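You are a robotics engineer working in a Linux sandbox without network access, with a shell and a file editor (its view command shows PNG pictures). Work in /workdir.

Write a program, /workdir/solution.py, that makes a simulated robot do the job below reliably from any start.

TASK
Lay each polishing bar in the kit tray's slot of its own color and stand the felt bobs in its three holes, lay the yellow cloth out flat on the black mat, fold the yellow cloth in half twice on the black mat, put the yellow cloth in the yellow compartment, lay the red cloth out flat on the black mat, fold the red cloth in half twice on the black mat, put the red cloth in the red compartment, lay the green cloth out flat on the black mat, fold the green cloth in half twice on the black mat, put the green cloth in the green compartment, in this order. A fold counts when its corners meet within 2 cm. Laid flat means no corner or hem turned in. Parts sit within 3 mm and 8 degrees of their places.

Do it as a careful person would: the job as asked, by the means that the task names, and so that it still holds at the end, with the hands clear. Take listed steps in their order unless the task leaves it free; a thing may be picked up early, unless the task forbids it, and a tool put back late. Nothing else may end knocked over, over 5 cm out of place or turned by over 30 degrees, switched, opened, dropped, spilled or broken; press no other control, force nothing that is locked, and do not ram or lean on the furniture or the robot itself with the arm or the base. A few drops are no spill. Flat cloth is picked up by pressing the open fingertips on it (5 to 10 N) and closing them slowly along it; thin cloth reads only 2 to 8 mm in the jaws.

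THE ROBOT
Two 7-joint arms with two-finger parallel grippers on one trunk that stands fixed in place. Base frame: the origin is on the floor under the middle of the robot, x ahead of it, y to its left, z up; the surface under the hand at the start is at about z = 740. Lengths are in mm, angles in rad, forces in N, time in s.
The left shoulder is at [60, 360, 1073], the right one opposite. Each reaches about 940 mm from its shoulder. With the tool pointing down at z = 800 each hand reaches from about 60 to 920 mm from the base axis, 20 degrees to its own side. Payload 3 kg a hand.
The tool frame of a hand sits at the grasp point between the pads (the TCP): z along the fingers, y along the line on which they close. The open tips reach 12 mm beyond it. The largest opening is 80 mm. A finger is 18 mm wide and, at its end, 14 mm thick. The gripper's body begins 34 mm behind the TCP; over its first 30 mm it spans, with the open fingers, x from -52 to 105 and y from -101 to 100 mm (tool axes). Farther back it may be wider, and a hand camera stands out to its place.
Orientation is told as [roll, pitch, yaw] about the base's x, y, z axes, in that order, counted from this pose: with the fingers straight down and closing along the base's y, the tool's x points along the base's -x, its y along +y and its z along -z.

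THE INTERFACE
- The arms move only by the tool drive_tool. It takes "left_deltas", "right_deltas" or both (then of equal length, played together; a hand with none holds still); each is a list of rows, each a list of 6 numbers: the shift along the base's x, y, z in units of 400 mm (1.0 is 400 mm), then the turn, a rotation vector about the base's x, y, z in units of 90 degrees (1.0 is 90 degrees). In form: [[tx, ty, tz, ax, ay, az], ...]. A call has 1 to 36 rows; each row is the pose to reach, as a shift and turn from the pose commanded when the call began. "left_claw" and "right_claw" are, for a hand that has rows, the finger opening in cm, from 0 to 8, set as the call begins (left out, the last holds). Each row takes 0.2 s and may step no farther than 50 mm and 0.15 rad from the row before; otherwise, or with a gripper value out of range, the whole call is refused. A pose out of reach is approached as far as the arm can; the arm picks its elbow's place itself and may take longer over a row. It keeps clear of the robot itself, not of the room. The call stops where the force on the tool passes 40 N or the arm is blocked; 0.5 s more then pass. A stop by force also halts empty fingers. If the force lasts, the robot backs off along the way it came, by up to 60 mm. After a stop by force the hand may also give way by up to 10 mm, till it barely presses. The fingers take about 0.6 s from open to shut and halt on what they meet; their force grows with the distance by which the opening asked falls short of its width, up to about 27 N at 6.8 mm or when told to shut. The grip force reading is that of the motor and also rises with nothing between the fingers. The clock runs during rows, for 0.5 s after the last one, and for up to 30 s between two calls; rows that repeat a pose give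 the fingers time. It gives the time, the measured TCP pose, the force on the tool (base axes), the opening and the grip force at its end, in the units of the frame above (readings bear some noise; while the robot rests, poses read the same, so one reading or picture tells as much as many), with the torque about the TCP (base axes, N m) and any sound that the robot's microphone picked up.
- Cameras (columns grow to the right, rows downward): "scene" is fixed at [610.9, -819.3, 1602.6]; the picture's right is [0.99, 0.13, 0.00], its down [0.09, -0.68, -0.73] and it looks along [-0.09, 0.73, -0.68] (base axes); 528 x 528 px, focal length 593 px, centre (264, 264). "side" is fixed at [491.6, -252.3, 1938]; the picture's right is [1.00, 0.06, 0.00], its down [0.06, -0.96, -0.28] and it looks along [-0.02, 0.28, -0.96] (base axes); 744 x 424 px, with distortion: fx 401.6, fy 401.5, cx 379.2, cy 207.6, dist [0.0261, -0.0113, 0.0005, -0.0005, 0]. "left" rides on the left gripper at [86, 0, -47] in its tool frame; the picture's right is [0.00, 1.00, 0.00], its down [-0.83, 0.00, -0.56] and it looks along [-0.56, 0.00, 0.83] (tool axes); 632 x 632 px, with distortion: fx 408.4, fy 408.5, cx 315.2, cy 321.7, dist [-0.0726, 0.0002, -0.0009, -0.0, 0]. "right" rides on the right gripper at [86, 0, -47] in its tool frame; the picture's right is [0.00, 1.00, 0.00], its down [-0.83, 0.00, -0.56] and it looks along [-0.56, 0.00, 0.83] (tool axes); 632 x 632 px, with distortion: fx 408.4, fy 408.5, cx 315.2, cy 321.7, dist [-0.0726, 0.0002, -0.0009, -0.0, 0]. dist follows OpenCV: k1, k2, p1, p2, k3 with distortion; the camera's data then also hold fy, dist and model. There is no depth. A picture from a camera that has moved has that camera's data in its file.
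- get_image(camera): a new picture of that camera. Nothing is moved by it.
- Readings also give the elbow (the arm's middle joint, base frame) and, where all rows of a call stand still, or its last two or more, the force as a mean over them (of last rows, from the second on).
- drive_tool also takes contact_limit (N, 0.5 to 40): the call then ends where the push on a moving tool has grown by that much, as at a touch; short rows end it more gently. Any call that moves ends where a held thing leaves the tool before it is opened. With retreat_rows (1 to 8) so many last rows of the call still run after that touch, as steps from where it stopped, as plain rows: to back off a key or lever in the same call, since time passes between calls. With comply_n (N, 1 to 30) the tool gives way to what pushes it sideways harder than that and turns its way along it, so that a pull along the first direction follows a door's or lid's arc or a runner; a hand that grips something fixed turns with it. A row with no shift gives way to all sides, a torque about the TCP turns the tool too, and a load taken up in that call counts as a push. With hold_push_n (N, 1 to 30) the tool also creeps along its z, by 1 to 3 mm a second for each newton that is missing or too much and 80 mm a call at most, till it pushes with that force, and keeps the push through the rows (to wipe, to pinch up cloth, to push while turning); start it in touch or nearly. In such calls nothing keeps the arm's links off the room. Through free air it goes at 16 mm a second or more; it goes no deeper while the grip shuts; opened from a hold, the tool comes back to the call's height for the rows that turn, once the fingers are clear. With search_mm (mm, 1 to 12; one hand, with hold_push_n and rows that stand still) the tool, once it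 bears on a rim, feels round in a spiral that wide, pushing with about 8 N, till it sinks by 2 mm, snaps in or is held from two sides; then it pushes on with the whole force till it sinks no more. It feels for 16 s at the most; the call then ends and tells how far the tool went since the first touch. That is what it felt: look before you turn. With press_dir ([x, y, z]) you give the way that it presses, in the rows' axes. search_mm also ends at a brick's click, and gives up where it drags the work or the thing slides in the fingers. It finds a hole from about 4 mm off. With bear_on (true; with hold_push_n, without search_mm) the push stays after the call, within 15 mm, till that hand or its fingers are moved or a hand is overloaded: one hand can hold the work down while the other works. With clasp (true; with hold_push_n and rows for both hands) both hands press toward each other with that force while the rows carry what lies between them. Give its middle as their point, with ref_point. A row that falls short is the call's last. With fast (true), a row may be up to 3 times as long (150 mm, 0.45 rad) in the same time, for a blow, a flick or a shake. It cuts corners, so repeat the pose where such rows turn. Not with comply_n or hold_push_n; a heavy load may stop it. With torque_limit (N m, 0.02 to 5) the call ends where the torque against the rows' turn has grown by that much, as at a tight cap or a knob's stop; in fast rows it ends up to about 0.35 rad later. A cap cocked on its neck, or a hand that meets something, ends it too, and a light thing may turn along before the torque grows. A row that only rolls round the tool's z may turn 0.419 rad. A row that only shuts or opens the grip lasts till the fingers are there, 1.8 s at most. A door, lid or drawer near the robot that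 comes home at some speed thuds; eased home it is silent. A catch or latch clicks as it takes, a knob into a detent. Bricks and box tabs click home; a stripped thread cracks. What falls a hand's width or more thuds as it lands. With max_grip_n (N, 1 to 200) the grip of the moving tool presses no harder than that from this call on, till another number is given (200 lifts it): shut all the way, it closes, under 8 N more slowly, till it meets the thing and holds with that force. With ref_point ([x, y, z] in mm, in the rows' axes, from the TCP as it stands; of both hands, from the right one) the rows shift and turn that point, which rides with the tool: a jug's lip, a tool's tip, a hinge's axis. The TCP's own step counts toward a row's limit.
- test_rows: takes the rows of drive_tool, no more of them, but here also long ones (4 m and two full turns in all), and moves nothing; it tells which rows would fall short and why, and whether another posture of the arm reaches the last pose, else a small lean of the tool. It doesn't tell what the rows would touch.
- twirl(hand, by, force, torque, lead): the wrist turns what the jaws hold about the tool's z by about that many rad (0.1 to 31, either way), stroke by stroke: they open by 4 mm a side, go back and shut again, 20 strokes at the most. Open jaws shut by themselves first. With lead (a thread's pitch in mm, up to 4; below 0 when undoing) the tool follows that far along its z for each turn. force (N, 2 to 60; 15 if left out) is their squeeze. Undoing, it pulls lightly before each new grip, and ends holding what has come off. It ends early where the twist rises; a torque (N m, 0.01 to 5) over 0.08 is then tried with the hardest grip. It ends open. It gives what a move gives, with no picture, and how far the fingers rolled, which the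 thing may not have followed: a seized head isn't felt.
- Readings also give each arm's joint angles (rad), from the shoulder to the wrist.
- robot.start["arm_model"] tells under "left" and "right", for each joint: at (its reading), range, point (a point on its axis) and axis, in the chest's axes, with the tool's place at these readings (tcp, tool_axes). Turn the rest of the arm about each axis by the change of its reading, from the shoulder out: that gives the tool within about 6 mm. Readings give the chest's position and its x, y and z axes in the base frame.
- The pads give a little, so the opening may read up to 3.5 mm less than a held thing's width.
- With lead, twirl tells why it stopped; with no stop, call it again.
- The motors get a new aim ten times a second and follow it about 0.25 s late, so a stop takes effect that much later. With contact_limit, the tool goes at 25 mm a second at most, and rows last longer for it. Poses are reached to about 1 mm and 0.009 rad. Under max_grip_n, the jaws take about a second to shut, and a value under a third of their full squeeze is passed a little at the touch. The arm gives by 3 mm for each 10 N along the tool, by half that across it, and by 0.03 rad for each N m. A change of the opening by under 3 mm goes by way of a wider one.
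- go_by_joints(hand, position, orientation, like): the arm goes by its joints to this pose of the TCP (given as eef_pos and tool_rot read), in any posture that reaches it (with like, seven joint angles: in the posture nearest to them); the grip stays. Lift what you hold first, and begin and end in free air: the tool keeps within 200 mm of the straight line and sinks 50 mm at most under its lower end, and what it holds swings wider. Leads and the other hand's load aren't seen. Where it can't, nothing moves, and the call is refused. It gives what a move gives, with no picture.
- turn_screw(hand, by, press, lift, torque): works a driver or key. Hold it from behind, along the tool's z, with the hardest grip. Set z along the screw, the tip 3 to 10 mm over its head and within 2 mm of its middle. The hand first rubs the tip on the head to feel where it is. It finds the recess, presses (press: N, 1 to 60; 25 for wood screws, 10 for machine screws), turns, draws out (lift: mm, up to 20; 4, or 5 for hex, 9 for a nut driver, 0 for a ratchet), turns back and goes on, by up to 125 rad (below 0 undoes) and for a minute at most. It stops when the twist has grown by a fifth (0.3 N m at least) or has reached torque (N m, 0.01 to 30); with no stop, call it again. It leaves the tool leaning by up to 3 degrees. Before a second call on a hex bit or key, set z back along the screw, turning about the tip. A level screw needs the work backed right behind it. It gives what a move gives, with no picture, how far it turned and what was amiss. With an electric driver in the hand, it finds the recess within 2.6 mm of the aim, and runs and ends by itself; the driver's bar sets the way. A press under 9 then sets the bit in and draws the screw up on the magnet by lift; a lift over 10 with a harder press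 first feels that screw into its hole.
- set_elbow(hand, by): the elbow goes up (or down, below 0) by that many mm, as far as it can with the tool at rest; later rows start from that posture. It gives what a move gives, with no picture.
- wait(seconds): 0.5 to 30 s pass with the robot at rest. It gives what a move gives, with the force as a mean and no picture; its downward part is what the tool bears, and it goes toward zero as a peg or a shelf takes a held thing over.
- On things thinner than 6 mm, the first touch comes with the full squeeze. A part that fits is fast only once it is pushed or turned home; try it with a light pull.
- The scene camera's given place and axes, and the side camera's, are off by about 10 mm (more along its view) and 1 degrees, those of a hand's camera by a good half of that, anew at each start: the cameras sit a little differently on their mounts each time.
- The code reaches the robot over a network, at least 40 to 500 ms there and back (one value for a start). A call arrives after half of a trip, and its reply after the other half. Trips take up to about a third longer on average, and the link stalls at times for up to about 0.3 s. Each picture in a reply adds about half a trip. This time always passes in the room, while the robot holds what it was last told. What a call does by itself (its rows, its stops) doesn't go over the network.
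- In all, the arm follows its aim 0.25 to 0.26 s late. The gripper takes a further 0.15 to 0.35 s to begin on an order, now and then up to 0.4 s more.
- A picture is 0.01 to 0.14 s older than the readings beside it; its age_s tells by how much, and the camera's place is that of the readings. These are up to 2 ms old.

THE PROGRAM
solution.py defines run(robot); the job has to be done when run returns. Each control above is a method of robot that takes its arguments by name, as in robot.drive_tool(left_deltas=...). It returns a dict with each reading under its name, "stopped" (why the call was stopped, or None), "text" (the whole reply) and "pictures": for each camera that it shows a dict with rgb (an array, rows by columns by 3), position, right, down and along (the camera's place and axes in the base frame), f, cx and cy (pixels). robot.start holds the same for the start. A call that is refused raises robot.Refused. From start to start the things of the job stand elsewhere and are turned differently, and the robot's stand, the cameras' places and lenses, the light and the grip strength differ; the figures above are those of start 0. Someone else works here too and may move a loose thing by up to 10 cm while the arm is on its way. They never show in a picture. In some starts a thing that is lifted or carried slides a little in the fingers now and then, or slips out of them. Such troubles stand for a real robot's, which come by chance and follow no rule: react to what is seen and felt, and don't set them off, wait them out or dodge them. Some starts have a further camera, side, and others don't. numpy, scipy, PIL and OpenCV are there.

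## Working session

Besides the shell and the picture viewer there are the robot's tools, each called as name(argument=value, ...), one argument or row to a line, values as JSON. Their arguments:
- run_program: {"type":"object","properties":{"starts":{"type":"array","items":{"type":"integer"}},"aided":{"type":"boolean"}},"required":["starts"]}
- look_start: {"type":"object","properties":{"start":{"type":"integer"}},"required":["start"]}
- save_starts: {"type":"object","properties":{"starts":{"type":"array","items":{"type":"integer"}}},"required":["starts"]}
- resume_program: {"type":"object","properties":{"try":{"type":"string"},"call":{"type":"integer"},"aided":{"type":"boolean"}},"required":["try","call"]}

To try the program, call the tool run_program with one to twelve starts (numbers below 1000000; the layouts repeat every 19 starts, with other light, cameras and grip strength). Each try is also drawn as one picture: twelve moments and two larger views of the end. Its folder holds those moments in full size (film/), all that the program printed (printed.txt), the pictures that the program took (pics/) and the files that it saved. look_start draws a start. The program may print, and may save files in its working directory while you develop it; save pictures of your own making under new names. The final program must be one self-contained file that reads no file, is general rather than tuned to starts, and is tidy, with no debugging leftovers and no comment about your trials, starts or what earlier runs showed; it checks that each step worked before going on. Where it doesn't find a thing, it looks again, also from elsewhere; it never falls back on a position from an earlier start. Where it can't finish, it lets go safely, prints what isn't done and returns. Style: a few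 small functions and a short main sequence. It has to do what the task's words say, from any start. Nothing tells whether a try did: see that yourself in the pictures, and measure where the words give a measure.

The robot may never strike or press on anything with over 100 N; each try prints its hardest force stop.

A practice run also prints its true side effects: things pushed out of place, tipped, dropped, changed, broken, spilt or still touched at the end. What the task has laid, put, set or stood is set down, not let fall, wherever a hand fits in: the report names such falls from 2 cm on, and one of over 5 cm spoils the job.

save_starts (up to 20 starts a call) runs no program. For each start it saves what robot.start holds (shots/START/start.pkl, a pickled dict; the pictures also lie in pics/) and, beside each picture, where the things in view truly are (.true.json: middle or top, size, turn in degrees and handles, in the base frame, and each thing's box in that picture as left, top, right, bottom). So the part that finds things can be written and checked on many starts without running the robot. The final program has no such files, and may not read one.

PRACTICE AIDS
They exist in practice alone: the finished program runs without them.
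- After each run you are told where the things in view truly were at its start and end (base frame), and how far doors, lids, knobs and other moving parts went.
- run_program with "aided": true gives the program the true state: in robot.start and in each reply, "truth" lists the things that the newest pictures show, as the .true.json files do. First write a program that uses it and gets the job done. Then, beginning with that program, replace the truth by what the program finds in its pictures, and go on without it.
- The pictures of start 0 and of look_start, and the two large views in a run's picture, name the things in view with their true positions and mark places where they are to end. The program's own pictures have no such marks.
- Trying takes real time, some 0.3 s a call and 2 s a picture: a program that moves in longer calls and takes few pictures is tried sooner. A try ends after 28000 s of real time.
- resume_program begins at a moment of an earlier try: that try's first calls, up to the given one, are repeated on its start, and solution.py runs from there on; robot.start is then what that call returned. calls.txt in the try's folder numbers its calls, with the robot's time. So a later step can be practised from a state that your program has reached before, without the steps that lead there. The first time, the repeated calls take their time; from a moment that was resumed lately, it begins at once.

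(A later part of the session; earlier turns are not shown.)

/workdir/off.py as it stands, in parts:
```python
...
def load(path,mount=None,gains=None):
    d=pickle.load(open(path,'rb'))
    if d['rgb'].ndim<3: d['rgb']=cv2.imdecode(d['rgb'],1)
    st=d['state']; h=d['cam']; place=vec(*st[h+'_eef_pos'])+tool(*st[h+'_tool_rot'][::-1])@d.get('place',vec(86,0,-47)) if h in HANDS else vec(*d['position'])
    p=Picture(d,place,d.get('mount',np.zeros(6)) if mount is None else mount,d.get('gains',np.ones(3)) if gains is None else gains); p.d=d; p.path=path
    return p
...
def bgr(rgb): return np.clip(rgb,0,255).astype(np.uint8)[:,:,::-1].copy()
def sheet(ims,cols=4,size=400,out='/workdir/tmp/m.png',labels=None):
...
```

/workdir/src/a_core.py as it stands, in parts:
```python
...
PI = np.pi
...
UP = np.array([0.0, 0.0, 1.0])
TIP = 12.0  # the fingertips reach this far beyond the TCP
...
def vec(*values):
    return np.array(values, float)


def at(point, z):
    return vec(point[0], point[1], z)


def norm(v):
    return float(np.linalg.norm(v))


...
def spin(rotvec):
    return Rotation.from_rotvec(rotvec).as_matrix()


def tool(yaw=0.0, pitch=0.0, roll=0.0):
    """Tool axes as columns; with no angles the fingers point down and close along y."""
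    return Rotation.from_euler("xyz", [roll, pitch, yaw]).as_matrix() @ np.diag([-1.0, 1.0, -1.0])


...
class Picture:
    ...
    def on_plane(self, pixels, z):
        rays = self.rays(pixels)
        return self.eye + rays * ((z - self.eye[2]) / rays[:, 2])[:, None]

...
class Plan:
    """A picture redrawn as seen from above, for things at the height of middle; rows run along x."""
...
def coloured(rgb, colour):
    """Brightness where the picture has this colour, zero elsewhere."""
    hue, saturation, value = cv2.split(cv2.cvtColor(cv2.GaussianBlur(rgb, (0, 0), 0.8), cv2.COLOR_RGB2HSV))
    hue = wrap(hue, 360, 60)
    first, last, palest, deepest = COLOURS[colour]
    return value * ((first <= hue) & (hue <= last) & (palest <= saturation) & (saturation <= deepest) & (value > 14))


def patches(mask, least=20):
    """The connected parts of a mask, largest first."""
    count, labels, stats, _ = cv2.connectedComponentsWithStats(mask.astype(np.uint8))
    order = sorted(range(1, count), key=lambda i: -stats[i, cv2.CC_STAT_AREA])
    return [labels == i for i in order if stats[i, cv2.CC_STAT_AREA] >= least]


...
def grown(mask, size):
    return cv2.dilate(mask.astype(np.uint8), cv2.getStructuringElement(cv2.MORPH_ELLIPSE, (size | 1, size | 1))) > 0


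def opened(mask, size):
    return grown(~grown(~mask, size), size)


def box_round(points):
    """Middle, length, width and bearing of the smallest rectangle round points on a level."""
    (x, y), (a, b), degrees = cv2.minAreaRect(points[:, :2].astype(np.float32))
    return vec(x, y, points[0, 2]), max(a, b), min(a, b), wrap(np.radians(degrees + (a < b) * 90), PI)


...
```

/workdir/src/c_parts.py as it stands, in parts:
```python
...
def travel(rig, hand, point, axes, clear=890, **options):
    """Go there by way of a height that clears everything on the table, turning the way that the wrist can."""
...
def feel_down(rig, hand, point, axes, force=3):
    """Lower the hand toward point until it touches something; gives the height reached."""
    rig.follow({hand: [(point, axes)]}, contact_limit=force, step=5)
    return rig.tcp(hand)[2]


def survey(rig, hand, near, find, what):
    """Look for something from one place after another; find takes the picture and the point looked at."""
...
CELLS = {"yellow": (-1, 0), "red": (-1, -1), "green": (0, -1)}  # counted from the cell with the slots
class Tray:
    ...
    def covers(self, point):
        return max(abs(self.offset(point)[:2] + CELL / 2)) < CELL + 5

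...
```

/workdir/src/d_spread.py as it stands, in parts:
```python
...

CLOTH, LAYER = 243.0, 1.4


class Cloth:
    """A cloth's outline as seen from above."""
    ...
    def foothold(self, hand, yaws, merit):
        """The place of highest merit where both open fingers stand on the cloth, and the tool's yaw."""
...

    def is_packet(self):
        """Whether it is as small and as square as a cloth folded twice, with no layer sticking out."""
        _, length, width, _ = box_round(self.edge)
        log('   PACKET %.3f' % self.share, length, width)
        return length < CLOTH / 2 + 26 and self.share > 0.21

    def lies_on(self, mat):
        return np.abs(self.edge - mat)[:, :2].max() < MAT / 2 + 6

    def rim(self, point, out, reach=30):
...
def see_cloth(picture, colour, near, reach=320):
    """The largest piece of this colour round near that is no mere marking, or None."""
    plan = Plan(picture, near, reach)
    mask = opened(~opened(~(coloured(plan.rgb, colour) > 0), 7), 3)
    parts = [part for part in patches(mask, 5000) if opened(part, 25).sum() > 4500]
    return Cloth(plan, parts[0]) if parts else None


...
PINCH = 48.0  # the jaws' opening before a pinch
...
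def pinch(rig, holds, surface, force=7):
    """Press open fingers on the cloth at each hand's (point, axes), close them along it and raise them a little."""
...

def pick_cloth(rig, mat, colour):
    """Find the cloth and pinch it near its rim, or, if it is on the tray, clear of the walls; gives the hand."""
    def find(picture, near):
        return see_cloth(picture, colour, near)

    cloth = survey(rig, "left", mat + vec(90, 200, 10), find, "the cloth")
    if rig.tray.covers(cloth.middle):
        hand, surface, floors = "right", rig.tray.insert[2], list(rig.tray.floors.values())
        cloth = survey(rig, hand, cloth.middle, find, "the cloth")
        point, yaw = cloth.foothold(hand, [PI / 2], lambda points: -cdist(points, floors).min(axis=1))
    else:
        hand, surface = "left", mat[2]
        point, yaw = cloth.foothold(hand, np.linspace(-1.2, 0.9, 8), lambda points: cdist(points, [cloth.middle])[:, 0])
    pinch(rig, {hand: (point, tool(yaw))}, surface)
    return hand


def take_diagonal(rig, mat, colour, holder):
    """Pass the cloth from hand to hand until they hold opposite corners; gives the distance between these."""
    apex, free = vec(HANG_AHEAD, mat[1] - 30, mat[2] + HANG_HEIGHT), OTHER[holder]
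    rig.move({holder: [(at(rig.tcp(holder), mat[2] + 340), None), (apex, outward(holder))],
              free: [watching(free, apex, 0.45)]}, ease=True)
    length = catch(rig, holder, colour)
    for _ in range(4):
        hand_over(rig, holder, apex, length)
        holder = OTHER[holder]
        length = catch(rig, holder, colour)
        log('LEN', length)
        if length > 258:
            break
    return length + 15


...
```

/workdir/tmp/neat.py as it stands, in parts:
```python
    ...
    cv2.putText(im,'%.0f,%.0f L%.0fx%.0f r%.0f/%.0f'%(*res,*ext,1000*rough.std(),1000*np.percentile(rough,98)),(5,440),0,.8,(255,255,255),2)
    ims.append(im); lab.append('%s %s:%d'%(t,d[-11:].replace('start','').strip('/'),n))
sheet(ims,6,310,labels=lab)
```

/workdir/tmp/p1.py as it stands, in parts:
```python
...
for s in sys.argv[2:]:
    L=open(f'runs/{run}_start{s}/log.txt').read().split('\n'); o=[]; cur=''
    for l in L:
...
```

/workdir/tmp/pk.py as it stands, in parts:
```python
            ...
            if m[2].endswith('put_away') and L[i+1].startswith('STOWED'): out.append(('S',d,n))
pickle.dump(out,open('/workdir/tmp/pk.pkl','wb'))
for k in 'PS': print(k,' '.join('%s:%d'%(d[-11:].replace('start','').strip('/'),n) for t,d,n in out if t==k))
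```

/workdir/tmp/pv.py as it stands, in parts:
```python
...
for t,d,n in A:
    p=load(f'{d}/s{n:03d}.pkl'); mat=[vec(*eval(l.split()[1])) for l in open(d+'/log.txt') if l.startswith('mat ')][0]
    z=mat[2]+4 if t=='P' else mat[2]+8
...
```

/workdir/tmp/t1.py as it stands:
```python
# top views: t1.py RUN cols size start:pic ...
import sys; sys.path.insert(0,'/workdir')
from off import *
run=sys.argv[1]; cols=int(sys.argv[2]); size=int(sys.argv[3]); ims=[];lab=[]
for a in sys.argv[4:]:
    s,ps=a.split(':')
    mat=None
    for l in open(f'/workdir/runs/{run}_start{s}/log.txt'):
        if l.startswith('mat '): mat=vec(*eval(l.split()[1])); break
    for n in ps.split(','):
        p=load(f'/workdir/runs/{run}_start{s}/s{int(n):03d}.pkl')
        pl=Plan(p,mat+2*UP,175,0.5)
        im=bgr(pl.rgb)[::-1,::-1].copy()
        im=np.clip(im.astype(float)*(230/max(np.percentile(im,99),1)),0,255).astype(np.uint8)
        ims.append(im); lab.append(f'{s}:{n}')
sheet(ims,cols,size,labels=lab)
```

View /workdir/tmp/m.png

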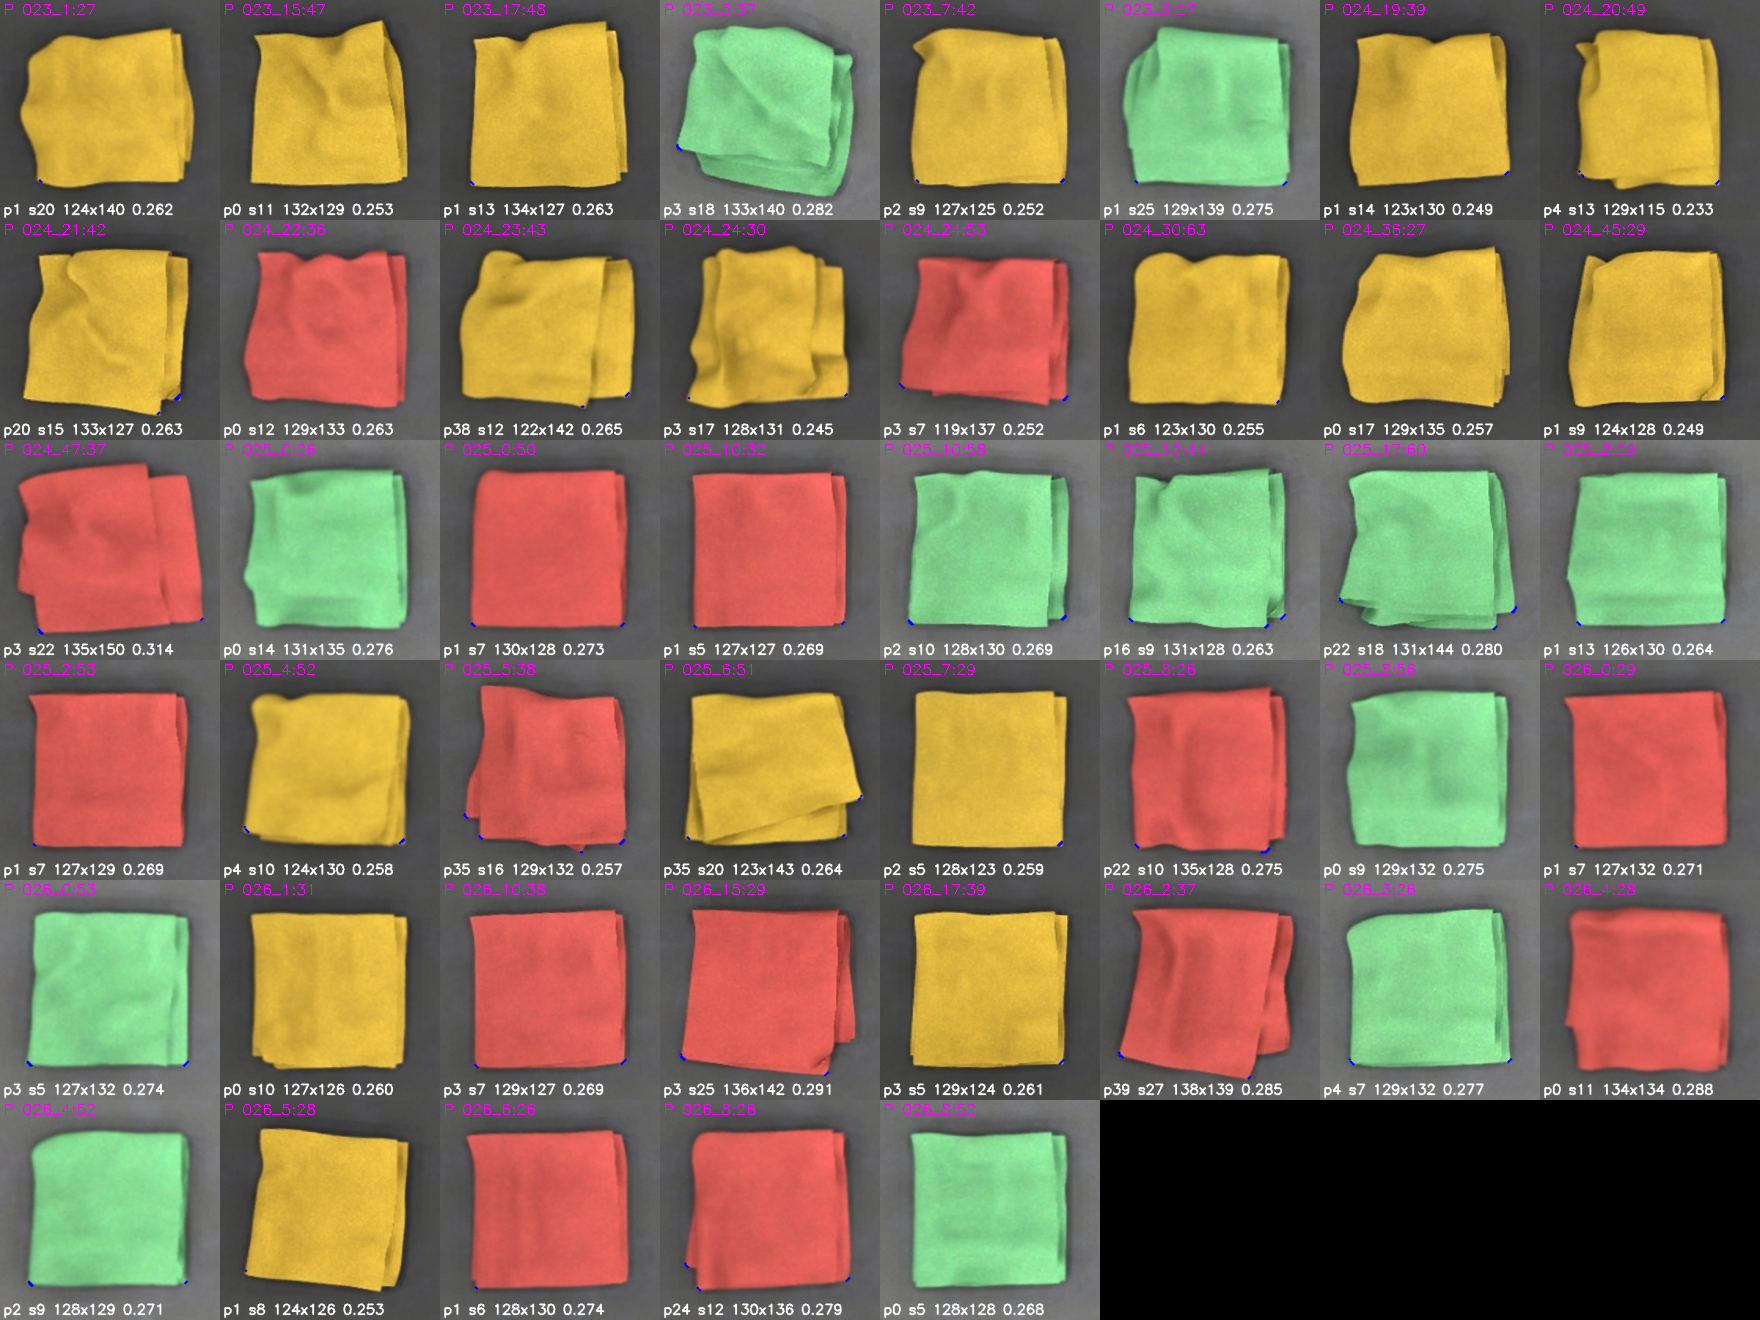

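```bash
cd /workdir && python3 - <<'E'
import re
p='src/d_spread.py'; s=open(p).read()
old=s[s.index('    def is_packet(self):'):s.index('    def lies_on(self, mat):')]
new='''    def is_packet(self):
        """Whether it has the size of a cloth folded twice, with no layer that sticks out and ends short of the near hem."""
        _, length, width, _ = box_round(self.edge)
        along, across, _ = (self.edge @ spin(UP * self.yaw(0))).T
        hem, half = (across[along < along.min() + depth] for depth in (MEET, CLOTH / 4))
        log('   PACKET %.3f' % self.share, length, width, float(hem.min() - half.min()), float(half.max() - hem.max()))
        return 108 < width and length < 141 and max(hem.min() - half.min(), half.max() - hem.max()) < 5

'''
s=s.replace(old,new)
s=s.replace('CLOTH, LAYER = 243.0, 1.4\n','CLOTH, LAYER = 243.0, 1.4\nMEET = 18.0  # the corners of a fold are to lie no farther apart than this\n')
old=s[s.index('def pick_cloth'):s.index('def take_diagonal')]
new='''def pick_cloth(rig, mat, colour):
    """Find the cloth and pinch it near its rim, or, if it is on the tray, clear of the walls; gives the hand."""
    def find(picture, near):
        return see_cloth(picture, colour, near)

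    def room(points):
        offsets = (points[:, None] - list(rig.tray.floors.values())) @ spin(UP * rig.tray.yaw)
        return -((offsets[..., :2] / vec(11, 19)) ** 4).sum(axis=2).min(axis=1)

    cloth = survey(rig, "left", mat + vec(90, 200, 10), find, "the cloth")
    if not rig.tray.covers(cloth.middle):
        point, yaw = cloth.foothold("left", np.linspace(-1.2, 0.9, 8), lambda points: cdist(points, [cloth.middle])[:, 0])
        pinch(rig, {"left": (point, tool(yaw))}, mat[2])
        return "left"
    point, yaw = survey(rig, "right", cloth.middle, find, "the cloth").foothold("right", [rig.tray.yaw + PI / 2], room)
    travel(rig, "right", at(point, rig.tray.insert[2] + 40), tool(yaw), jaws=PINCH, rest=1)
    pinch(rig, {"right": (point, tool(yaw))}, feel_down(rig, "right", at(point, mat[2] + TIP), None) - TIP)
    return "right"


'''
s=s.replace(old,new); open(p,'w').write(s)
E
cat > tmp/neat2.py <<'E'
from off import *
import sys
A=[a for a in pickle.load(open('tmp/pk.pkl','rb')) if any(r in a[1] for r in sys.argv[1].split(',')) and a[0] in sys.argv[2]]
ims=[];lab=[];LG=[]
def log(*a): LG[:]=a
import off; off.log=log
def nm(im): return np.clip(im*(235/np.percentile(im,99)),0,255).astype(np.uint8)
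for t,d,n in A:
    p=load(f'{d}/s{n:03d}.pkl'); mat=[vec(*eval(l.split()[1])) for l in open(d+'/log.txt') if l.startswith('mat ')][0]
    z=mat[2]+2 if t=='P' else mat[2]+7
    near=mat if t=='P' else p.on_plane([[316,322]],z)[0]
    cs=[(c,col) for c,col in ((see_cloth(p,col,at(near,z),95 if t=='S' else 150),col) for col in CELLS) if c]
    if not cs: continue
    c,col=min(cs,key=lambda c:norm(c[0].middle-near)); mid=c.middle
    plan=Plan(p,mid,110); m0=coloured(plan.rgb,col)>0; mask=patches(opened(m0,21))[0]; top=Cloth(plan,m0&grown(mask,9))
    ok=top.is_packet()
    P=Plan(p,mid,90,.5); im=nm(bgr(P.rgb))
    for x in top.edge[::4]: x=(x-P.corner)/.5; cv2.circle(im,(int(x[1]),int(x[0])),1,(255,0,0),-1)
    im=im[::-1,::-1].copy()
    cv2.putText(im,'%s %.0fx%.0f b%.1f %.1f'%('ok' if ok else 'BAD',*LG[1:]),(5,350),0,.75,(255,255,255),2)
    ims.append(im); lab.append('%s %s:%d'%(t,d[-11:].replace('start','').strip('/'),n))
sheet(ims,9,200,labels=lab)
E
./py tmp/neat2.py 025,026 PS
```

```text
(no output)
```

View /workdir/tmp/m.png

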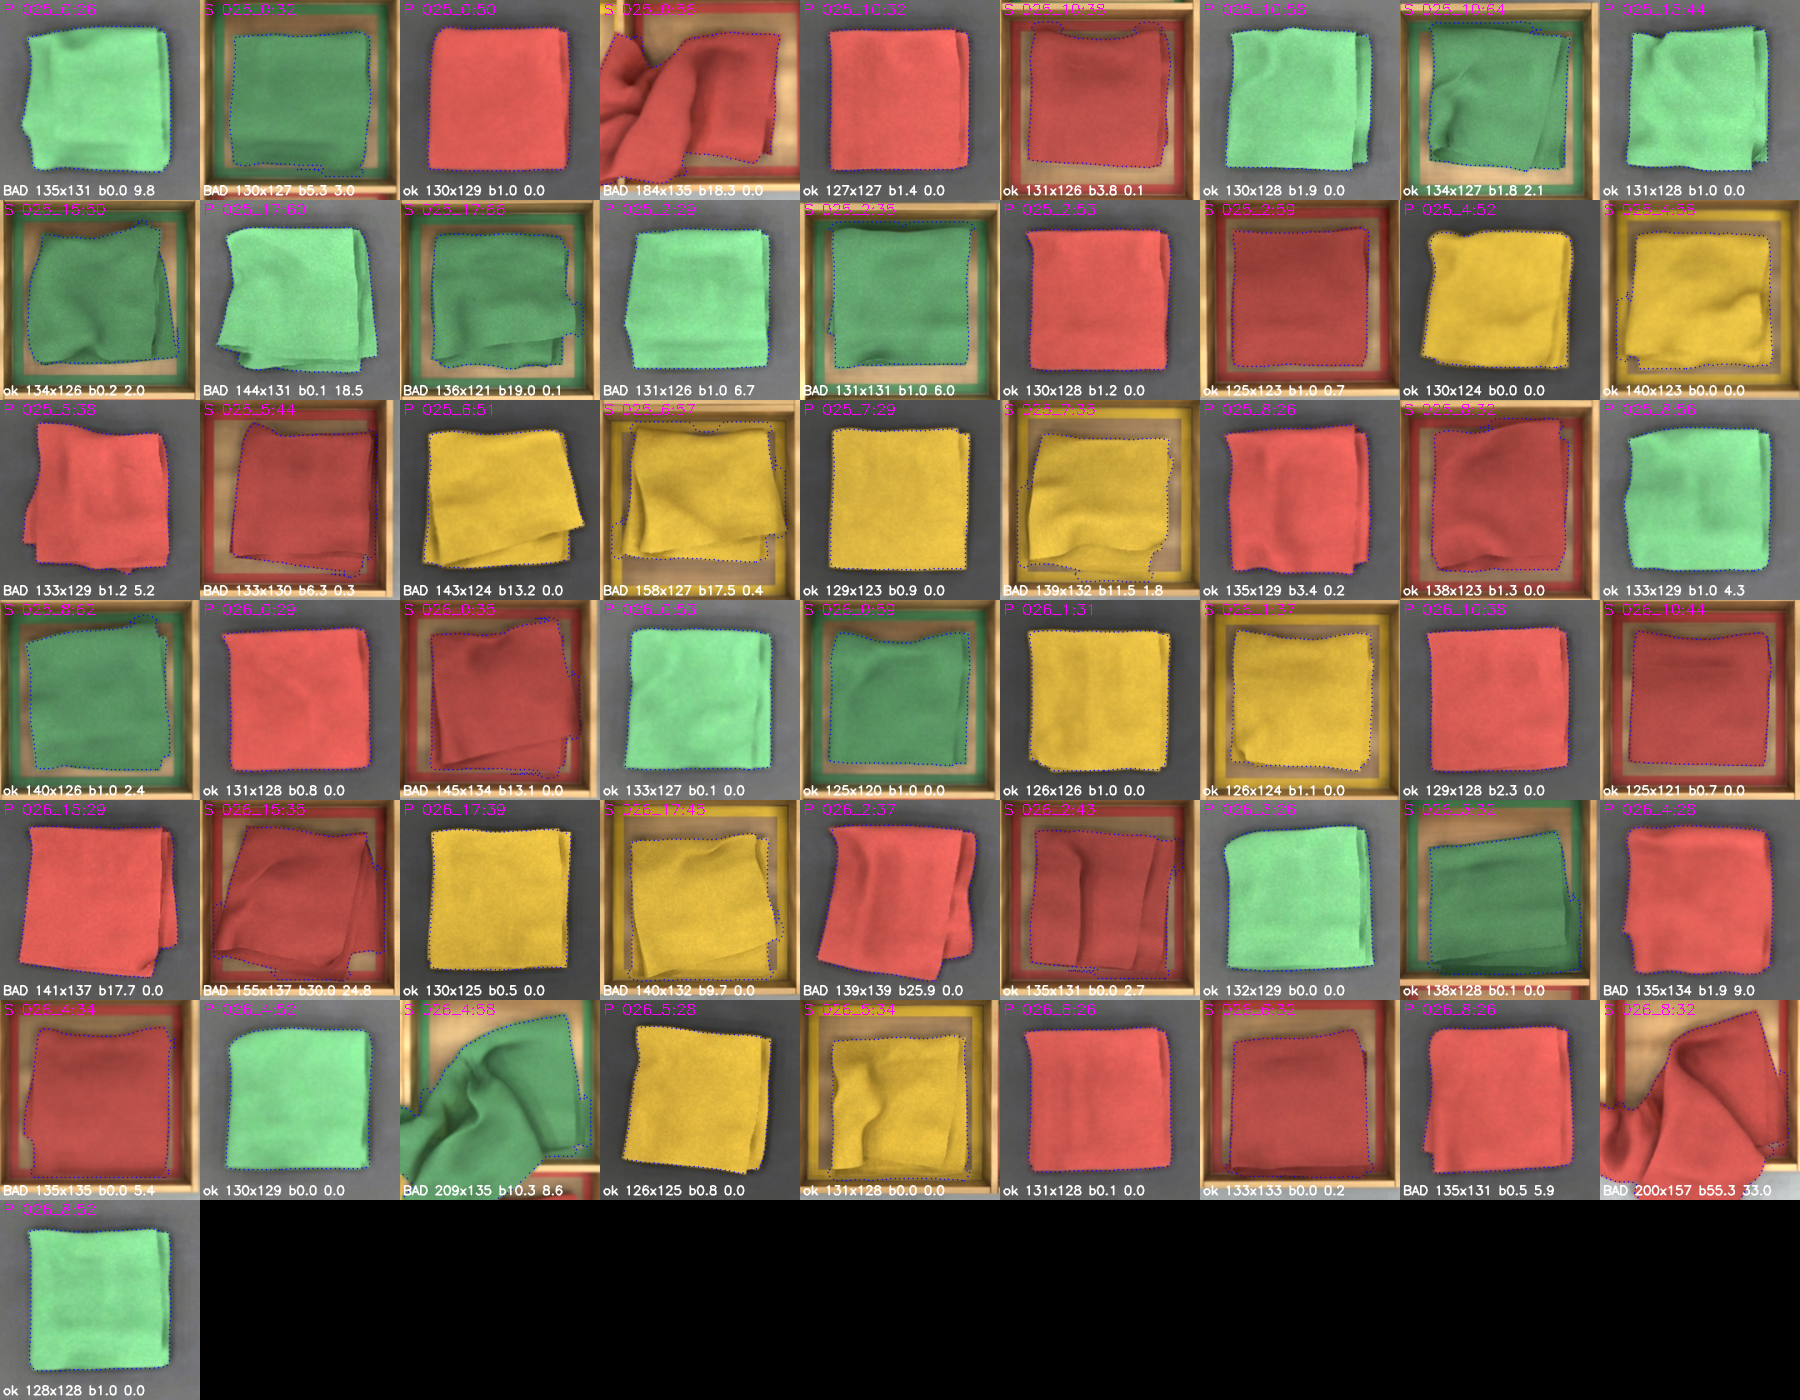

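```bash
cd /workdir && grep -h -E "^(VARIANT|CLAMP|HANGW|LEVER|STOWED)" runs/026_start*/log.txt | tr '\n' ' ' | sed 's/VARIANT/\nV/g' | grep CLAMP | cut -c1-170; python3 tmp/s2.py 026 0 1 2 3 4 5 6 7 8 10 15 17 | cut -c1-900
```

```text
V red 1.20 44 LEVER 1.20 -27.82 757.00 CLAMP 9.00 CLAMP 5.80 HANGW 2.80 STOWED 0.265 [422.8,-299.4,751.9] 139.34 133.00 0.00 
V green 2.00 52 LEVER 2.00 -7.50 756.80 CLAMP 8.20 CLAMP 6.30 HANGW 6.30 STOWED 0.235 [591.6,-289.0,751.9] 124.17 119.22 1.55 
V yellow 2.00 52 LEVER 2.00 -30.00 756.40 CLAMP 6.30 HANGW 6.20 STOWED 0.247 [428.1,-121.5,752.4] 126.27 123.07 1.55 
V red 2.00 52 LEVER 2.00 -7.55 756.70 CLAMP 5.60 HANGW 5.60 STOWED 0.239 [427.3,-289.6,752.3] 124.41 120.11 1.53 
V red 2.00 44 LEVER 2.00 -20.00 756.70 CLAMP 2.60 HANGW 2.60 STOWED 0.286 [366.6,-239.7,751.7] 154.38 134.83 1.49 
V yellow 2.00 44 LEVER 2.00 -17.50 756.60 CLAMP 3.80 HANGW 2.90 STOWED 0.268 [464.5,-75.9,752.1] 133.47 131.11 -1.56 
V red 1.20 52 LEVER 1.20 -25.00 757.10 CLAMP 3.60 HANGW 3.00 STOWED 0.259 [416.0,-294.7,752.3] 131.79 130.18 1.49 
V green 1.20 52 LEVER 1.20 -37.13 757.00 CLAMP 2.30 HANGW 2.30 STOWED 0.257 [575.1,-297.8,752.1] 135.29 126.49 -1.56 
V red 2.00 52 LEVER 2.00 -37.53 757.20 CLAMP 4.00 HANGW 4.00 STOWED 0.270 [417.2,-289.6,752.4] 134.00 131.00 0.00 
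V green 2.00 44 LEVER 2.00 -30.00 756.60 CLAMP 12.40 CLAMP 11.90 CLAMP 11.90 HANGW 11.60 STOWED 0.317 [556.4,-270.0,752.4] 183.69 137.06 -1.29 
V yellow 2.00 44 LEVER 2.00 -6.59 756.70 CLAMP 9.10 CLAMP 3.90 HANGW 3.60 STOWED 0.259 [413.8,-125.1,752.1] 129.05 124.13 0.01 
V red 1.20 52 LEVER 1.20 -25.00 757.20 CLAMP 8.20 CLAMP 2.50 HANGW 2.50 STOWED 0.255 [408.8,-286.5,751.5] 130.92 124.30 0.04 
V red 2.00 44 LEVER 2.00 -37.79 756.60 CLAMP 10.00 CLAMP 10.20 CLAMP 9.90 HANGW 9.80 STOWED 0.316 [401.9,-277.5,751.8] 176.00 150.40 -1.57 
0 
  t39 V red,1.20,44 L310 T21:.52 O22:.80 A23:.91 d24:1[10,10,14,11]Q[246,246,247,243]s5 FLAT!
       F25:.52Q[124,245,124,251]s5 B26:0 B27:15 U28:0.00 F29:.27 P131x128 lv1.2/-27 CL32:9.00 CL32:5.80 H2.80 ST35:0.265 139x133 DONE red True
  t373 V green,2.00,52 L312 T45:.48 O46:.81 A47:.89 d48:1[10,12,10,10]Q[244,242,247,247]s5 FLAT!
       F49:.53Q[123,250,126,250]s5 B50:0 B51:14 U52:0.00 F53:.27 P131x128 lv2.0/-7 CL56:8.20 CL56:6.30 H6.30 ST59:0.235 124x119 DONE green True
1 
  t43 V yellow,2.00,52 L284 T21:.51 O22:.79 A23:.87 d24:1[13,13,10,12]Q[241,243,244,240]s6 FLAT!
       F25:.51Q[125,242,122,250]s12 B26:0 B27:10 B28:12 B29:13 U30:0.00 F31:.26 P127x126 lv2.0/-30 CL34:6.30 H6.20 ST37:0.247 126x123 DONE yellow True
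  t400 V yellow,2.00,44 !the fingers missed the cloth
  t467 V yellow,1.20,52 !the fingers missed the cloth
  t530 V yellow,1.20,44 !the fingers missed the cloth
2 
  t40 V red,2.00,44 L283 T18:.43 O19:.42 !the cloth does not lie flat
  t152 V red,1.20,52 L259 T27:.46 O28:.67 A29:.78 d30:.98[10,13,12,33]Q[245,241,240,233]s10 A31:.88 d32:1[10,14,13,14]Q[245,245,242,243]s5 FLAT!
       F33:.53Q[123,253,123,253]s10 B34:10 B35:15 U36:0.00 F37:.28 P139x138 lv1.2/-25 CL40:3.60 H3.00 ST43:0.259 131x130 DONE red True
  t506 V red,1.20,44 !the fingers missed the cloth
3 
  t42 V green,1.20,52 L291 T18:.51 O19:.82 A20:.89 d21:1[12,12,12,13]Q[244,246,247,245]s4 FLAT!
       F22:.53Q[125,249,122,250]s6 B23:0 B24:14 U25:0.00 F26:.27 P132x129 lv1.2/-37 CL29:2.30 H2.30 ST32:0.257 135x126 DONE green True
  t359 V green,1.20,44 !the fingers missed the cloth
  t436 V green,2.00,52 !the fingers missed the cloth
  t513 V green,2.00,44 !the fingers missed the cloth
4 
  t39 V red,2.00,52 L302 T18:.54 O19:.77 A20:.96 d21:1[10,13,10,10]Q[248,245,226,245]s20 A22:.91 d23:1[13,14,10,15]Q[244,246,247,247]s6 FLAT!
       F24:.53Q[124,249,122,253]s7 B25:0 B26:17 U27:0.00 F28:.28 P134x134 lv2.0/-37 CL31:4.00 H4.00 ST34:0.270 134x131 DONE red True
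  t408 V green,2.00,44 L298 T44:.52 O45:.87 A46:.93 d47:1[13,13,10,12]Q[243,246,248,245]s5 FLAT!
       F48:.52Q[125,247,122,251]s5 B49:0 B50:15 U51:0.00 F52:.27 P130x128 lv2.0/-30 CL55:12.40 CL55:11.90 CL55:11.90 H11.60 ST58:0.317 183x137 DONE green True
5 
  t41 V yellow,2.00,44 L289 T18:.52 O19:.74 A20:.85 d21:.97[10,11,16,10]Q[238,227,243,246]s5 A22:.87 d23:.99[11,12,13,13]Q[241,237,243,244]s5 FLAT!
       F24:.51Q[120,245,121,249]s5 B25:0 B26:13 U27:0.00 F28:.25 P126x124 lv2.0/-6 CL31:9.10 CL31:3.90 H3.60 ST34:0.259 129x124 DONE yellow True
  t401 V yellow,1.20,52 !the fingers missed the cloth
  t462 V yellow,1.20,44 !the fingers missed the cloth
  t520 V yellow,2.00,52 !the fingers missed the cloth
6 
  t45 V red,1.20,52 L297 T18:.52 O19:.86 A20:.90 d21:1[10,10,10,14]Q[246,246,247,244]s3 FLAT!
       F22:.53Q[123,248,124,252]s4 B23:0 B24:17 U25:0.00 F26:.27 P130x128 lv1.2/-25 CL29:8.20 CL29:2.50 H2.50 ST32:0.255 130x124 DONE red True
  t378 V red,1.20,44 !the fingers missed the cloth
  t457 V red,2.00,52 !the fingers missed the cloth
  t531 V red,2.00,44 !the fingers missed the cloth
7 
  t44 V green,1.20,44 L289 T18:.48 O19:.42 !the cloth does not lie flat
  t170 V green,2.00,52 L293 T27:.54 O28:.83 A29:.87 d30:1[12,11,9,25]Q[244,244,242,246]s11 A31:.88 d32:1[13,12,10,26]Q[245,244,245,247]s12 !the cloth does not lie flat
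  t428 V green,2.00,44 L289 T43:.55 O44:.84 A45:.89 d46:1[21,12,13,13]Q[242,245,245,244]s6 A47:.91 d48:1[20,10,10,12]Q[243,246,246,245]s7 !the cloth does not lie flat
8 
  t46 V red,2.00,44 L288 T18:.48 O19:.79 A20:.90 d21:1[12,14,9,13]Q[247,246,245,246]s4 FLAT!
       F22:.53Q[123,250,123,250]s6 B23:0 B24:17 U25:0.00 F26:.28 P135x131 lv2.0/-37 CL29:10.00 CL29:10.20 CL29:9.90 H9.80 ST32:0.316 176x150 DONE red True
  t404 V green,1.20,52 L304 T42:.53 O43:.94 A44:.93 d45:1[18,9,13,12]Q[242,246,247,244]s5 A46:.93 d47:1[13,9,13,10]Q[242,247,248,246]s4 FLAT!
       F48:.52Q[124,250,123,249]s4 B49:0 B50:18 U51:0.00 F52:.27 P128x128
10 
  t40 V red,1.20,44 L275 T18:.52 O19:.43 !the cloth does not lie flat
  t140 V red,2.00,52 L311 T30:.50 O31:.74 A32:.87 d33:1[8,13,10,12]Q[247,241,245,245]s7 FLAT!
       F34:.52Q[125,246,121,249]s7 B35:0 B36:15 U37:0.00 F38:.27 P129x127 lv2.0/-7 CL41:5.60 H5.60 ST44:0.239 124x120 DONE red True
  t469 V red,2.00,44 !the fingers missed the cloth
  t546 V red,1.20,52 !the fingers missed the cloth
15 
  t45 V red,2.00,44 L227 L285 T21:.47 O22:.79 A23:.90 d24:1[16,12,10,14]Q[242,245,245,244]s4 FLAT!
       F25:.52Q[123,245,123,249]s4 B26:0 B27:19 U28:0.18 F29:.29 P141x136 lv2.0/-20 CL32:2.60 H2.60 ST35:0.286 154x134 DONE red True
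  t475 V red,1.20,52 !the fingers missed the cloth
  t559 V red,1.20,44 !the fingers missed the cloth
17 
  t42 V yellow,2.00,52 L274 T18:.53 O19:.79 A20:.88 d21:.99[22,10,11,13]Q[238,239,243,244]s7 A22:.88 d23:.99[19,9,9,14]Q[240,242,241,242]s7 !the cloth does not lie flat
  t276 V yellow,2.00,44 L289 T31:.56 O32:.81 A33:.88 d34:1[13,10,10,10]Q[240,243,243,242]s4 FLAT!
       F35:.51Q[124,245,120,247]s6 B36:0 B37:15 U38:0.00 F39:.26 P129x125 lv2.0/-17 CL42:3.80 H2.90 ST45:0.268 133x131 DONE yellow True
```

```bash
cd /workdir && ./py tmp/t1.py 026 6 300 2:18,19 7:18,19 10:18,19 7:28,29,30,44,45,46 17:19,20,21 8:43,44,45; for s in 2 7 10; do grep -A14 "pic 18 " runs/026_start$s/log.txt | cut -c1-190 | tail -11; echo; done
```

```text
t117 open_up/pinch/touch n3 l[485.4,174.0,757.9] F[1,1,0] w47.8 g0 
t118 open_up/pinch/touch n2 l[485.3,174.3,757.4] F[1,0,1] w47.9 g0 
t119 open_up/pinch/touch/press n3 l[485.4,174.3,756.9] F[0,-1,8] w47.9 g0 T[-20,-4] 
t125 open_up/pinch n1 l[486.4,173.5,757.0] F[3,-1,7] w1.9 g12 T[-14,-2] 
t125 open_up/pinch/lift n1 l[485.5,175.3,762.1] F[0,0,0] w1.9 g11 
PINCH 48.00 [('l', 1.9, 1.9)]
t130 open_up/lay/hang n20 l[637.2,223.1,1019.3] F[1,0,1] w1.9 g11 r[637.6,15.2,1018.6] F[0,1,0] w1.7 g8 
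t134 open_up/lay/pull_taut n15 l[637.8,247.7,1019.4] F[0,-2,0] w1.9 g11 stopped in row 15 (left hand): the force on the tool changed by as much as was asked; the commanded 
t138 open_up/lay n22 l[404.7,234.3,768.0] F[0,-1,1] w1.9 g11 r[405.1,6.2,767.5] F[0,0,0] w1.7 g8 
t140 open_up/let_go n1 l[404.2,234.3,768.0] F[0,0,-1] w40.4 g0 r[405.3,6.1,767.5] F[0,0,0] w39.8 g0 
t141 open_up/let_go n5 l[404.2,235.7,857.8] F[0,1,0] w40.4 g0 r[405.4,5.8,857.5] F[0,0,-2] w39.8 g0 

t135 open_up/pinch/touch n2 l[479.5,149.3,760.3] F[0,0,0] w47.6 g0 
t136 open_up/pinch/touch n4 l[480.7,150.5,757.1] F[1,-1,3] w47.5 g0 
t137 open_up/pinch/touch/press n3 l[480.9,150.4,756.9] F[-2,0,8] w47.7 g1 T[26,1] 
t139 open_up/pinch n1 l[480.4,150.7,757.1] F[0,1,2] w2.1 g24 T[4,1] 
t140 open_up/pinch/lift n1 l[479.8,151.0,764.4] F[0,0,0] w2.1 g24 
PINCH 48.00 [('l', 2.1, 2.1)]
t145 open_up/lay/hang n20 l[638.5,222.6,1018.9] F[0,-4,0] w2.1 g24 r[637.4,16.0,1018.2] F[0,5,0] w2.4 g3 
t149 open_up/lay/pull_taut n15 l[639.2,251.5,1018.5] F[0,-1,0] w2.1 g24 stopped in row 15 (right hand): the held thing left the tool; the commanded pose is now the measured
t154 open_up/lay n22 l[403.2,237.8,767.0] F[0,0,0] w2.1 g23 r[405.0,2.9,766.7] F[0,0,0] w0.2 g20 
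t155 open_up/let_go n1 l[403.2,237.9,767.0] F[0,0,-1] w39.9 g0 r[405.1,2.8,766.7] F[0,-1,0] w40.2 g0 
t157 open_up/let_go n5 l[405.5,237.0,857.6] F[0,0,0] w39.9 g0 r[404.7,1.9,857.0] F[0,0,0] w40.2 g0 

t109 open_up/pinch/touch n3 l[489.7,167.0,758.1] F[-1,0,0] w47.6 g0 
t110 open_up/pinch/touch n2 l[489.7,166.5,756.9] F[2,1,4] w47.6 g0 
t111 open_up/pinch/touch/press n3 l[489.9,166.7,756.8] F[-1,1,6] w47.7 g0 T[12,-2] 
t113 open_up/pinch n1 l[489.3,167.1,756.9] F[-3,2,9] w3.2 g16 T[11,-4] 
t114 open_up/pinch/lift n1 l[489.1,166.6,764.0] F[0,0,-1] w2.9 g15 
PINCH 48.00 [('l', 3.2, 2.9)]
t118 open_up/lay/hang n20 l[637.9,223.7,1018.2] F[0,0,0] w2.9 g15 r[637.9,16.6,1018.4] F[0,2,0] w1.8 g34 
t120 open_up/lay/pull_taut n15 l[637.6,231.6,1018.4] F[0,-2,-1] w2.9 g15 stopped in row 7 (left hand): the force on the tool changed by as much as was asked; the commanded p
t125 open_up/lay n22 l[405.1,225.8,768.2] F[0,-2,0] w2.9 g15 r[405.8,14.0,767.0] F[0,2,0] w1.8 g34 
t127 open_up/let_go n1 l[405.3,225.6,767.2] F[0,1,0] w40.0 g0 r[405.4,13.6,767.3] F[0,0,1] w39.7 g0 
t128 open_up/let_go n5 l[405.2,226.1,856.7] F[1,0,0] w40.0 g0 r[404.6,12.0,856.3] F[0,0,0] w39.7 g0 
```

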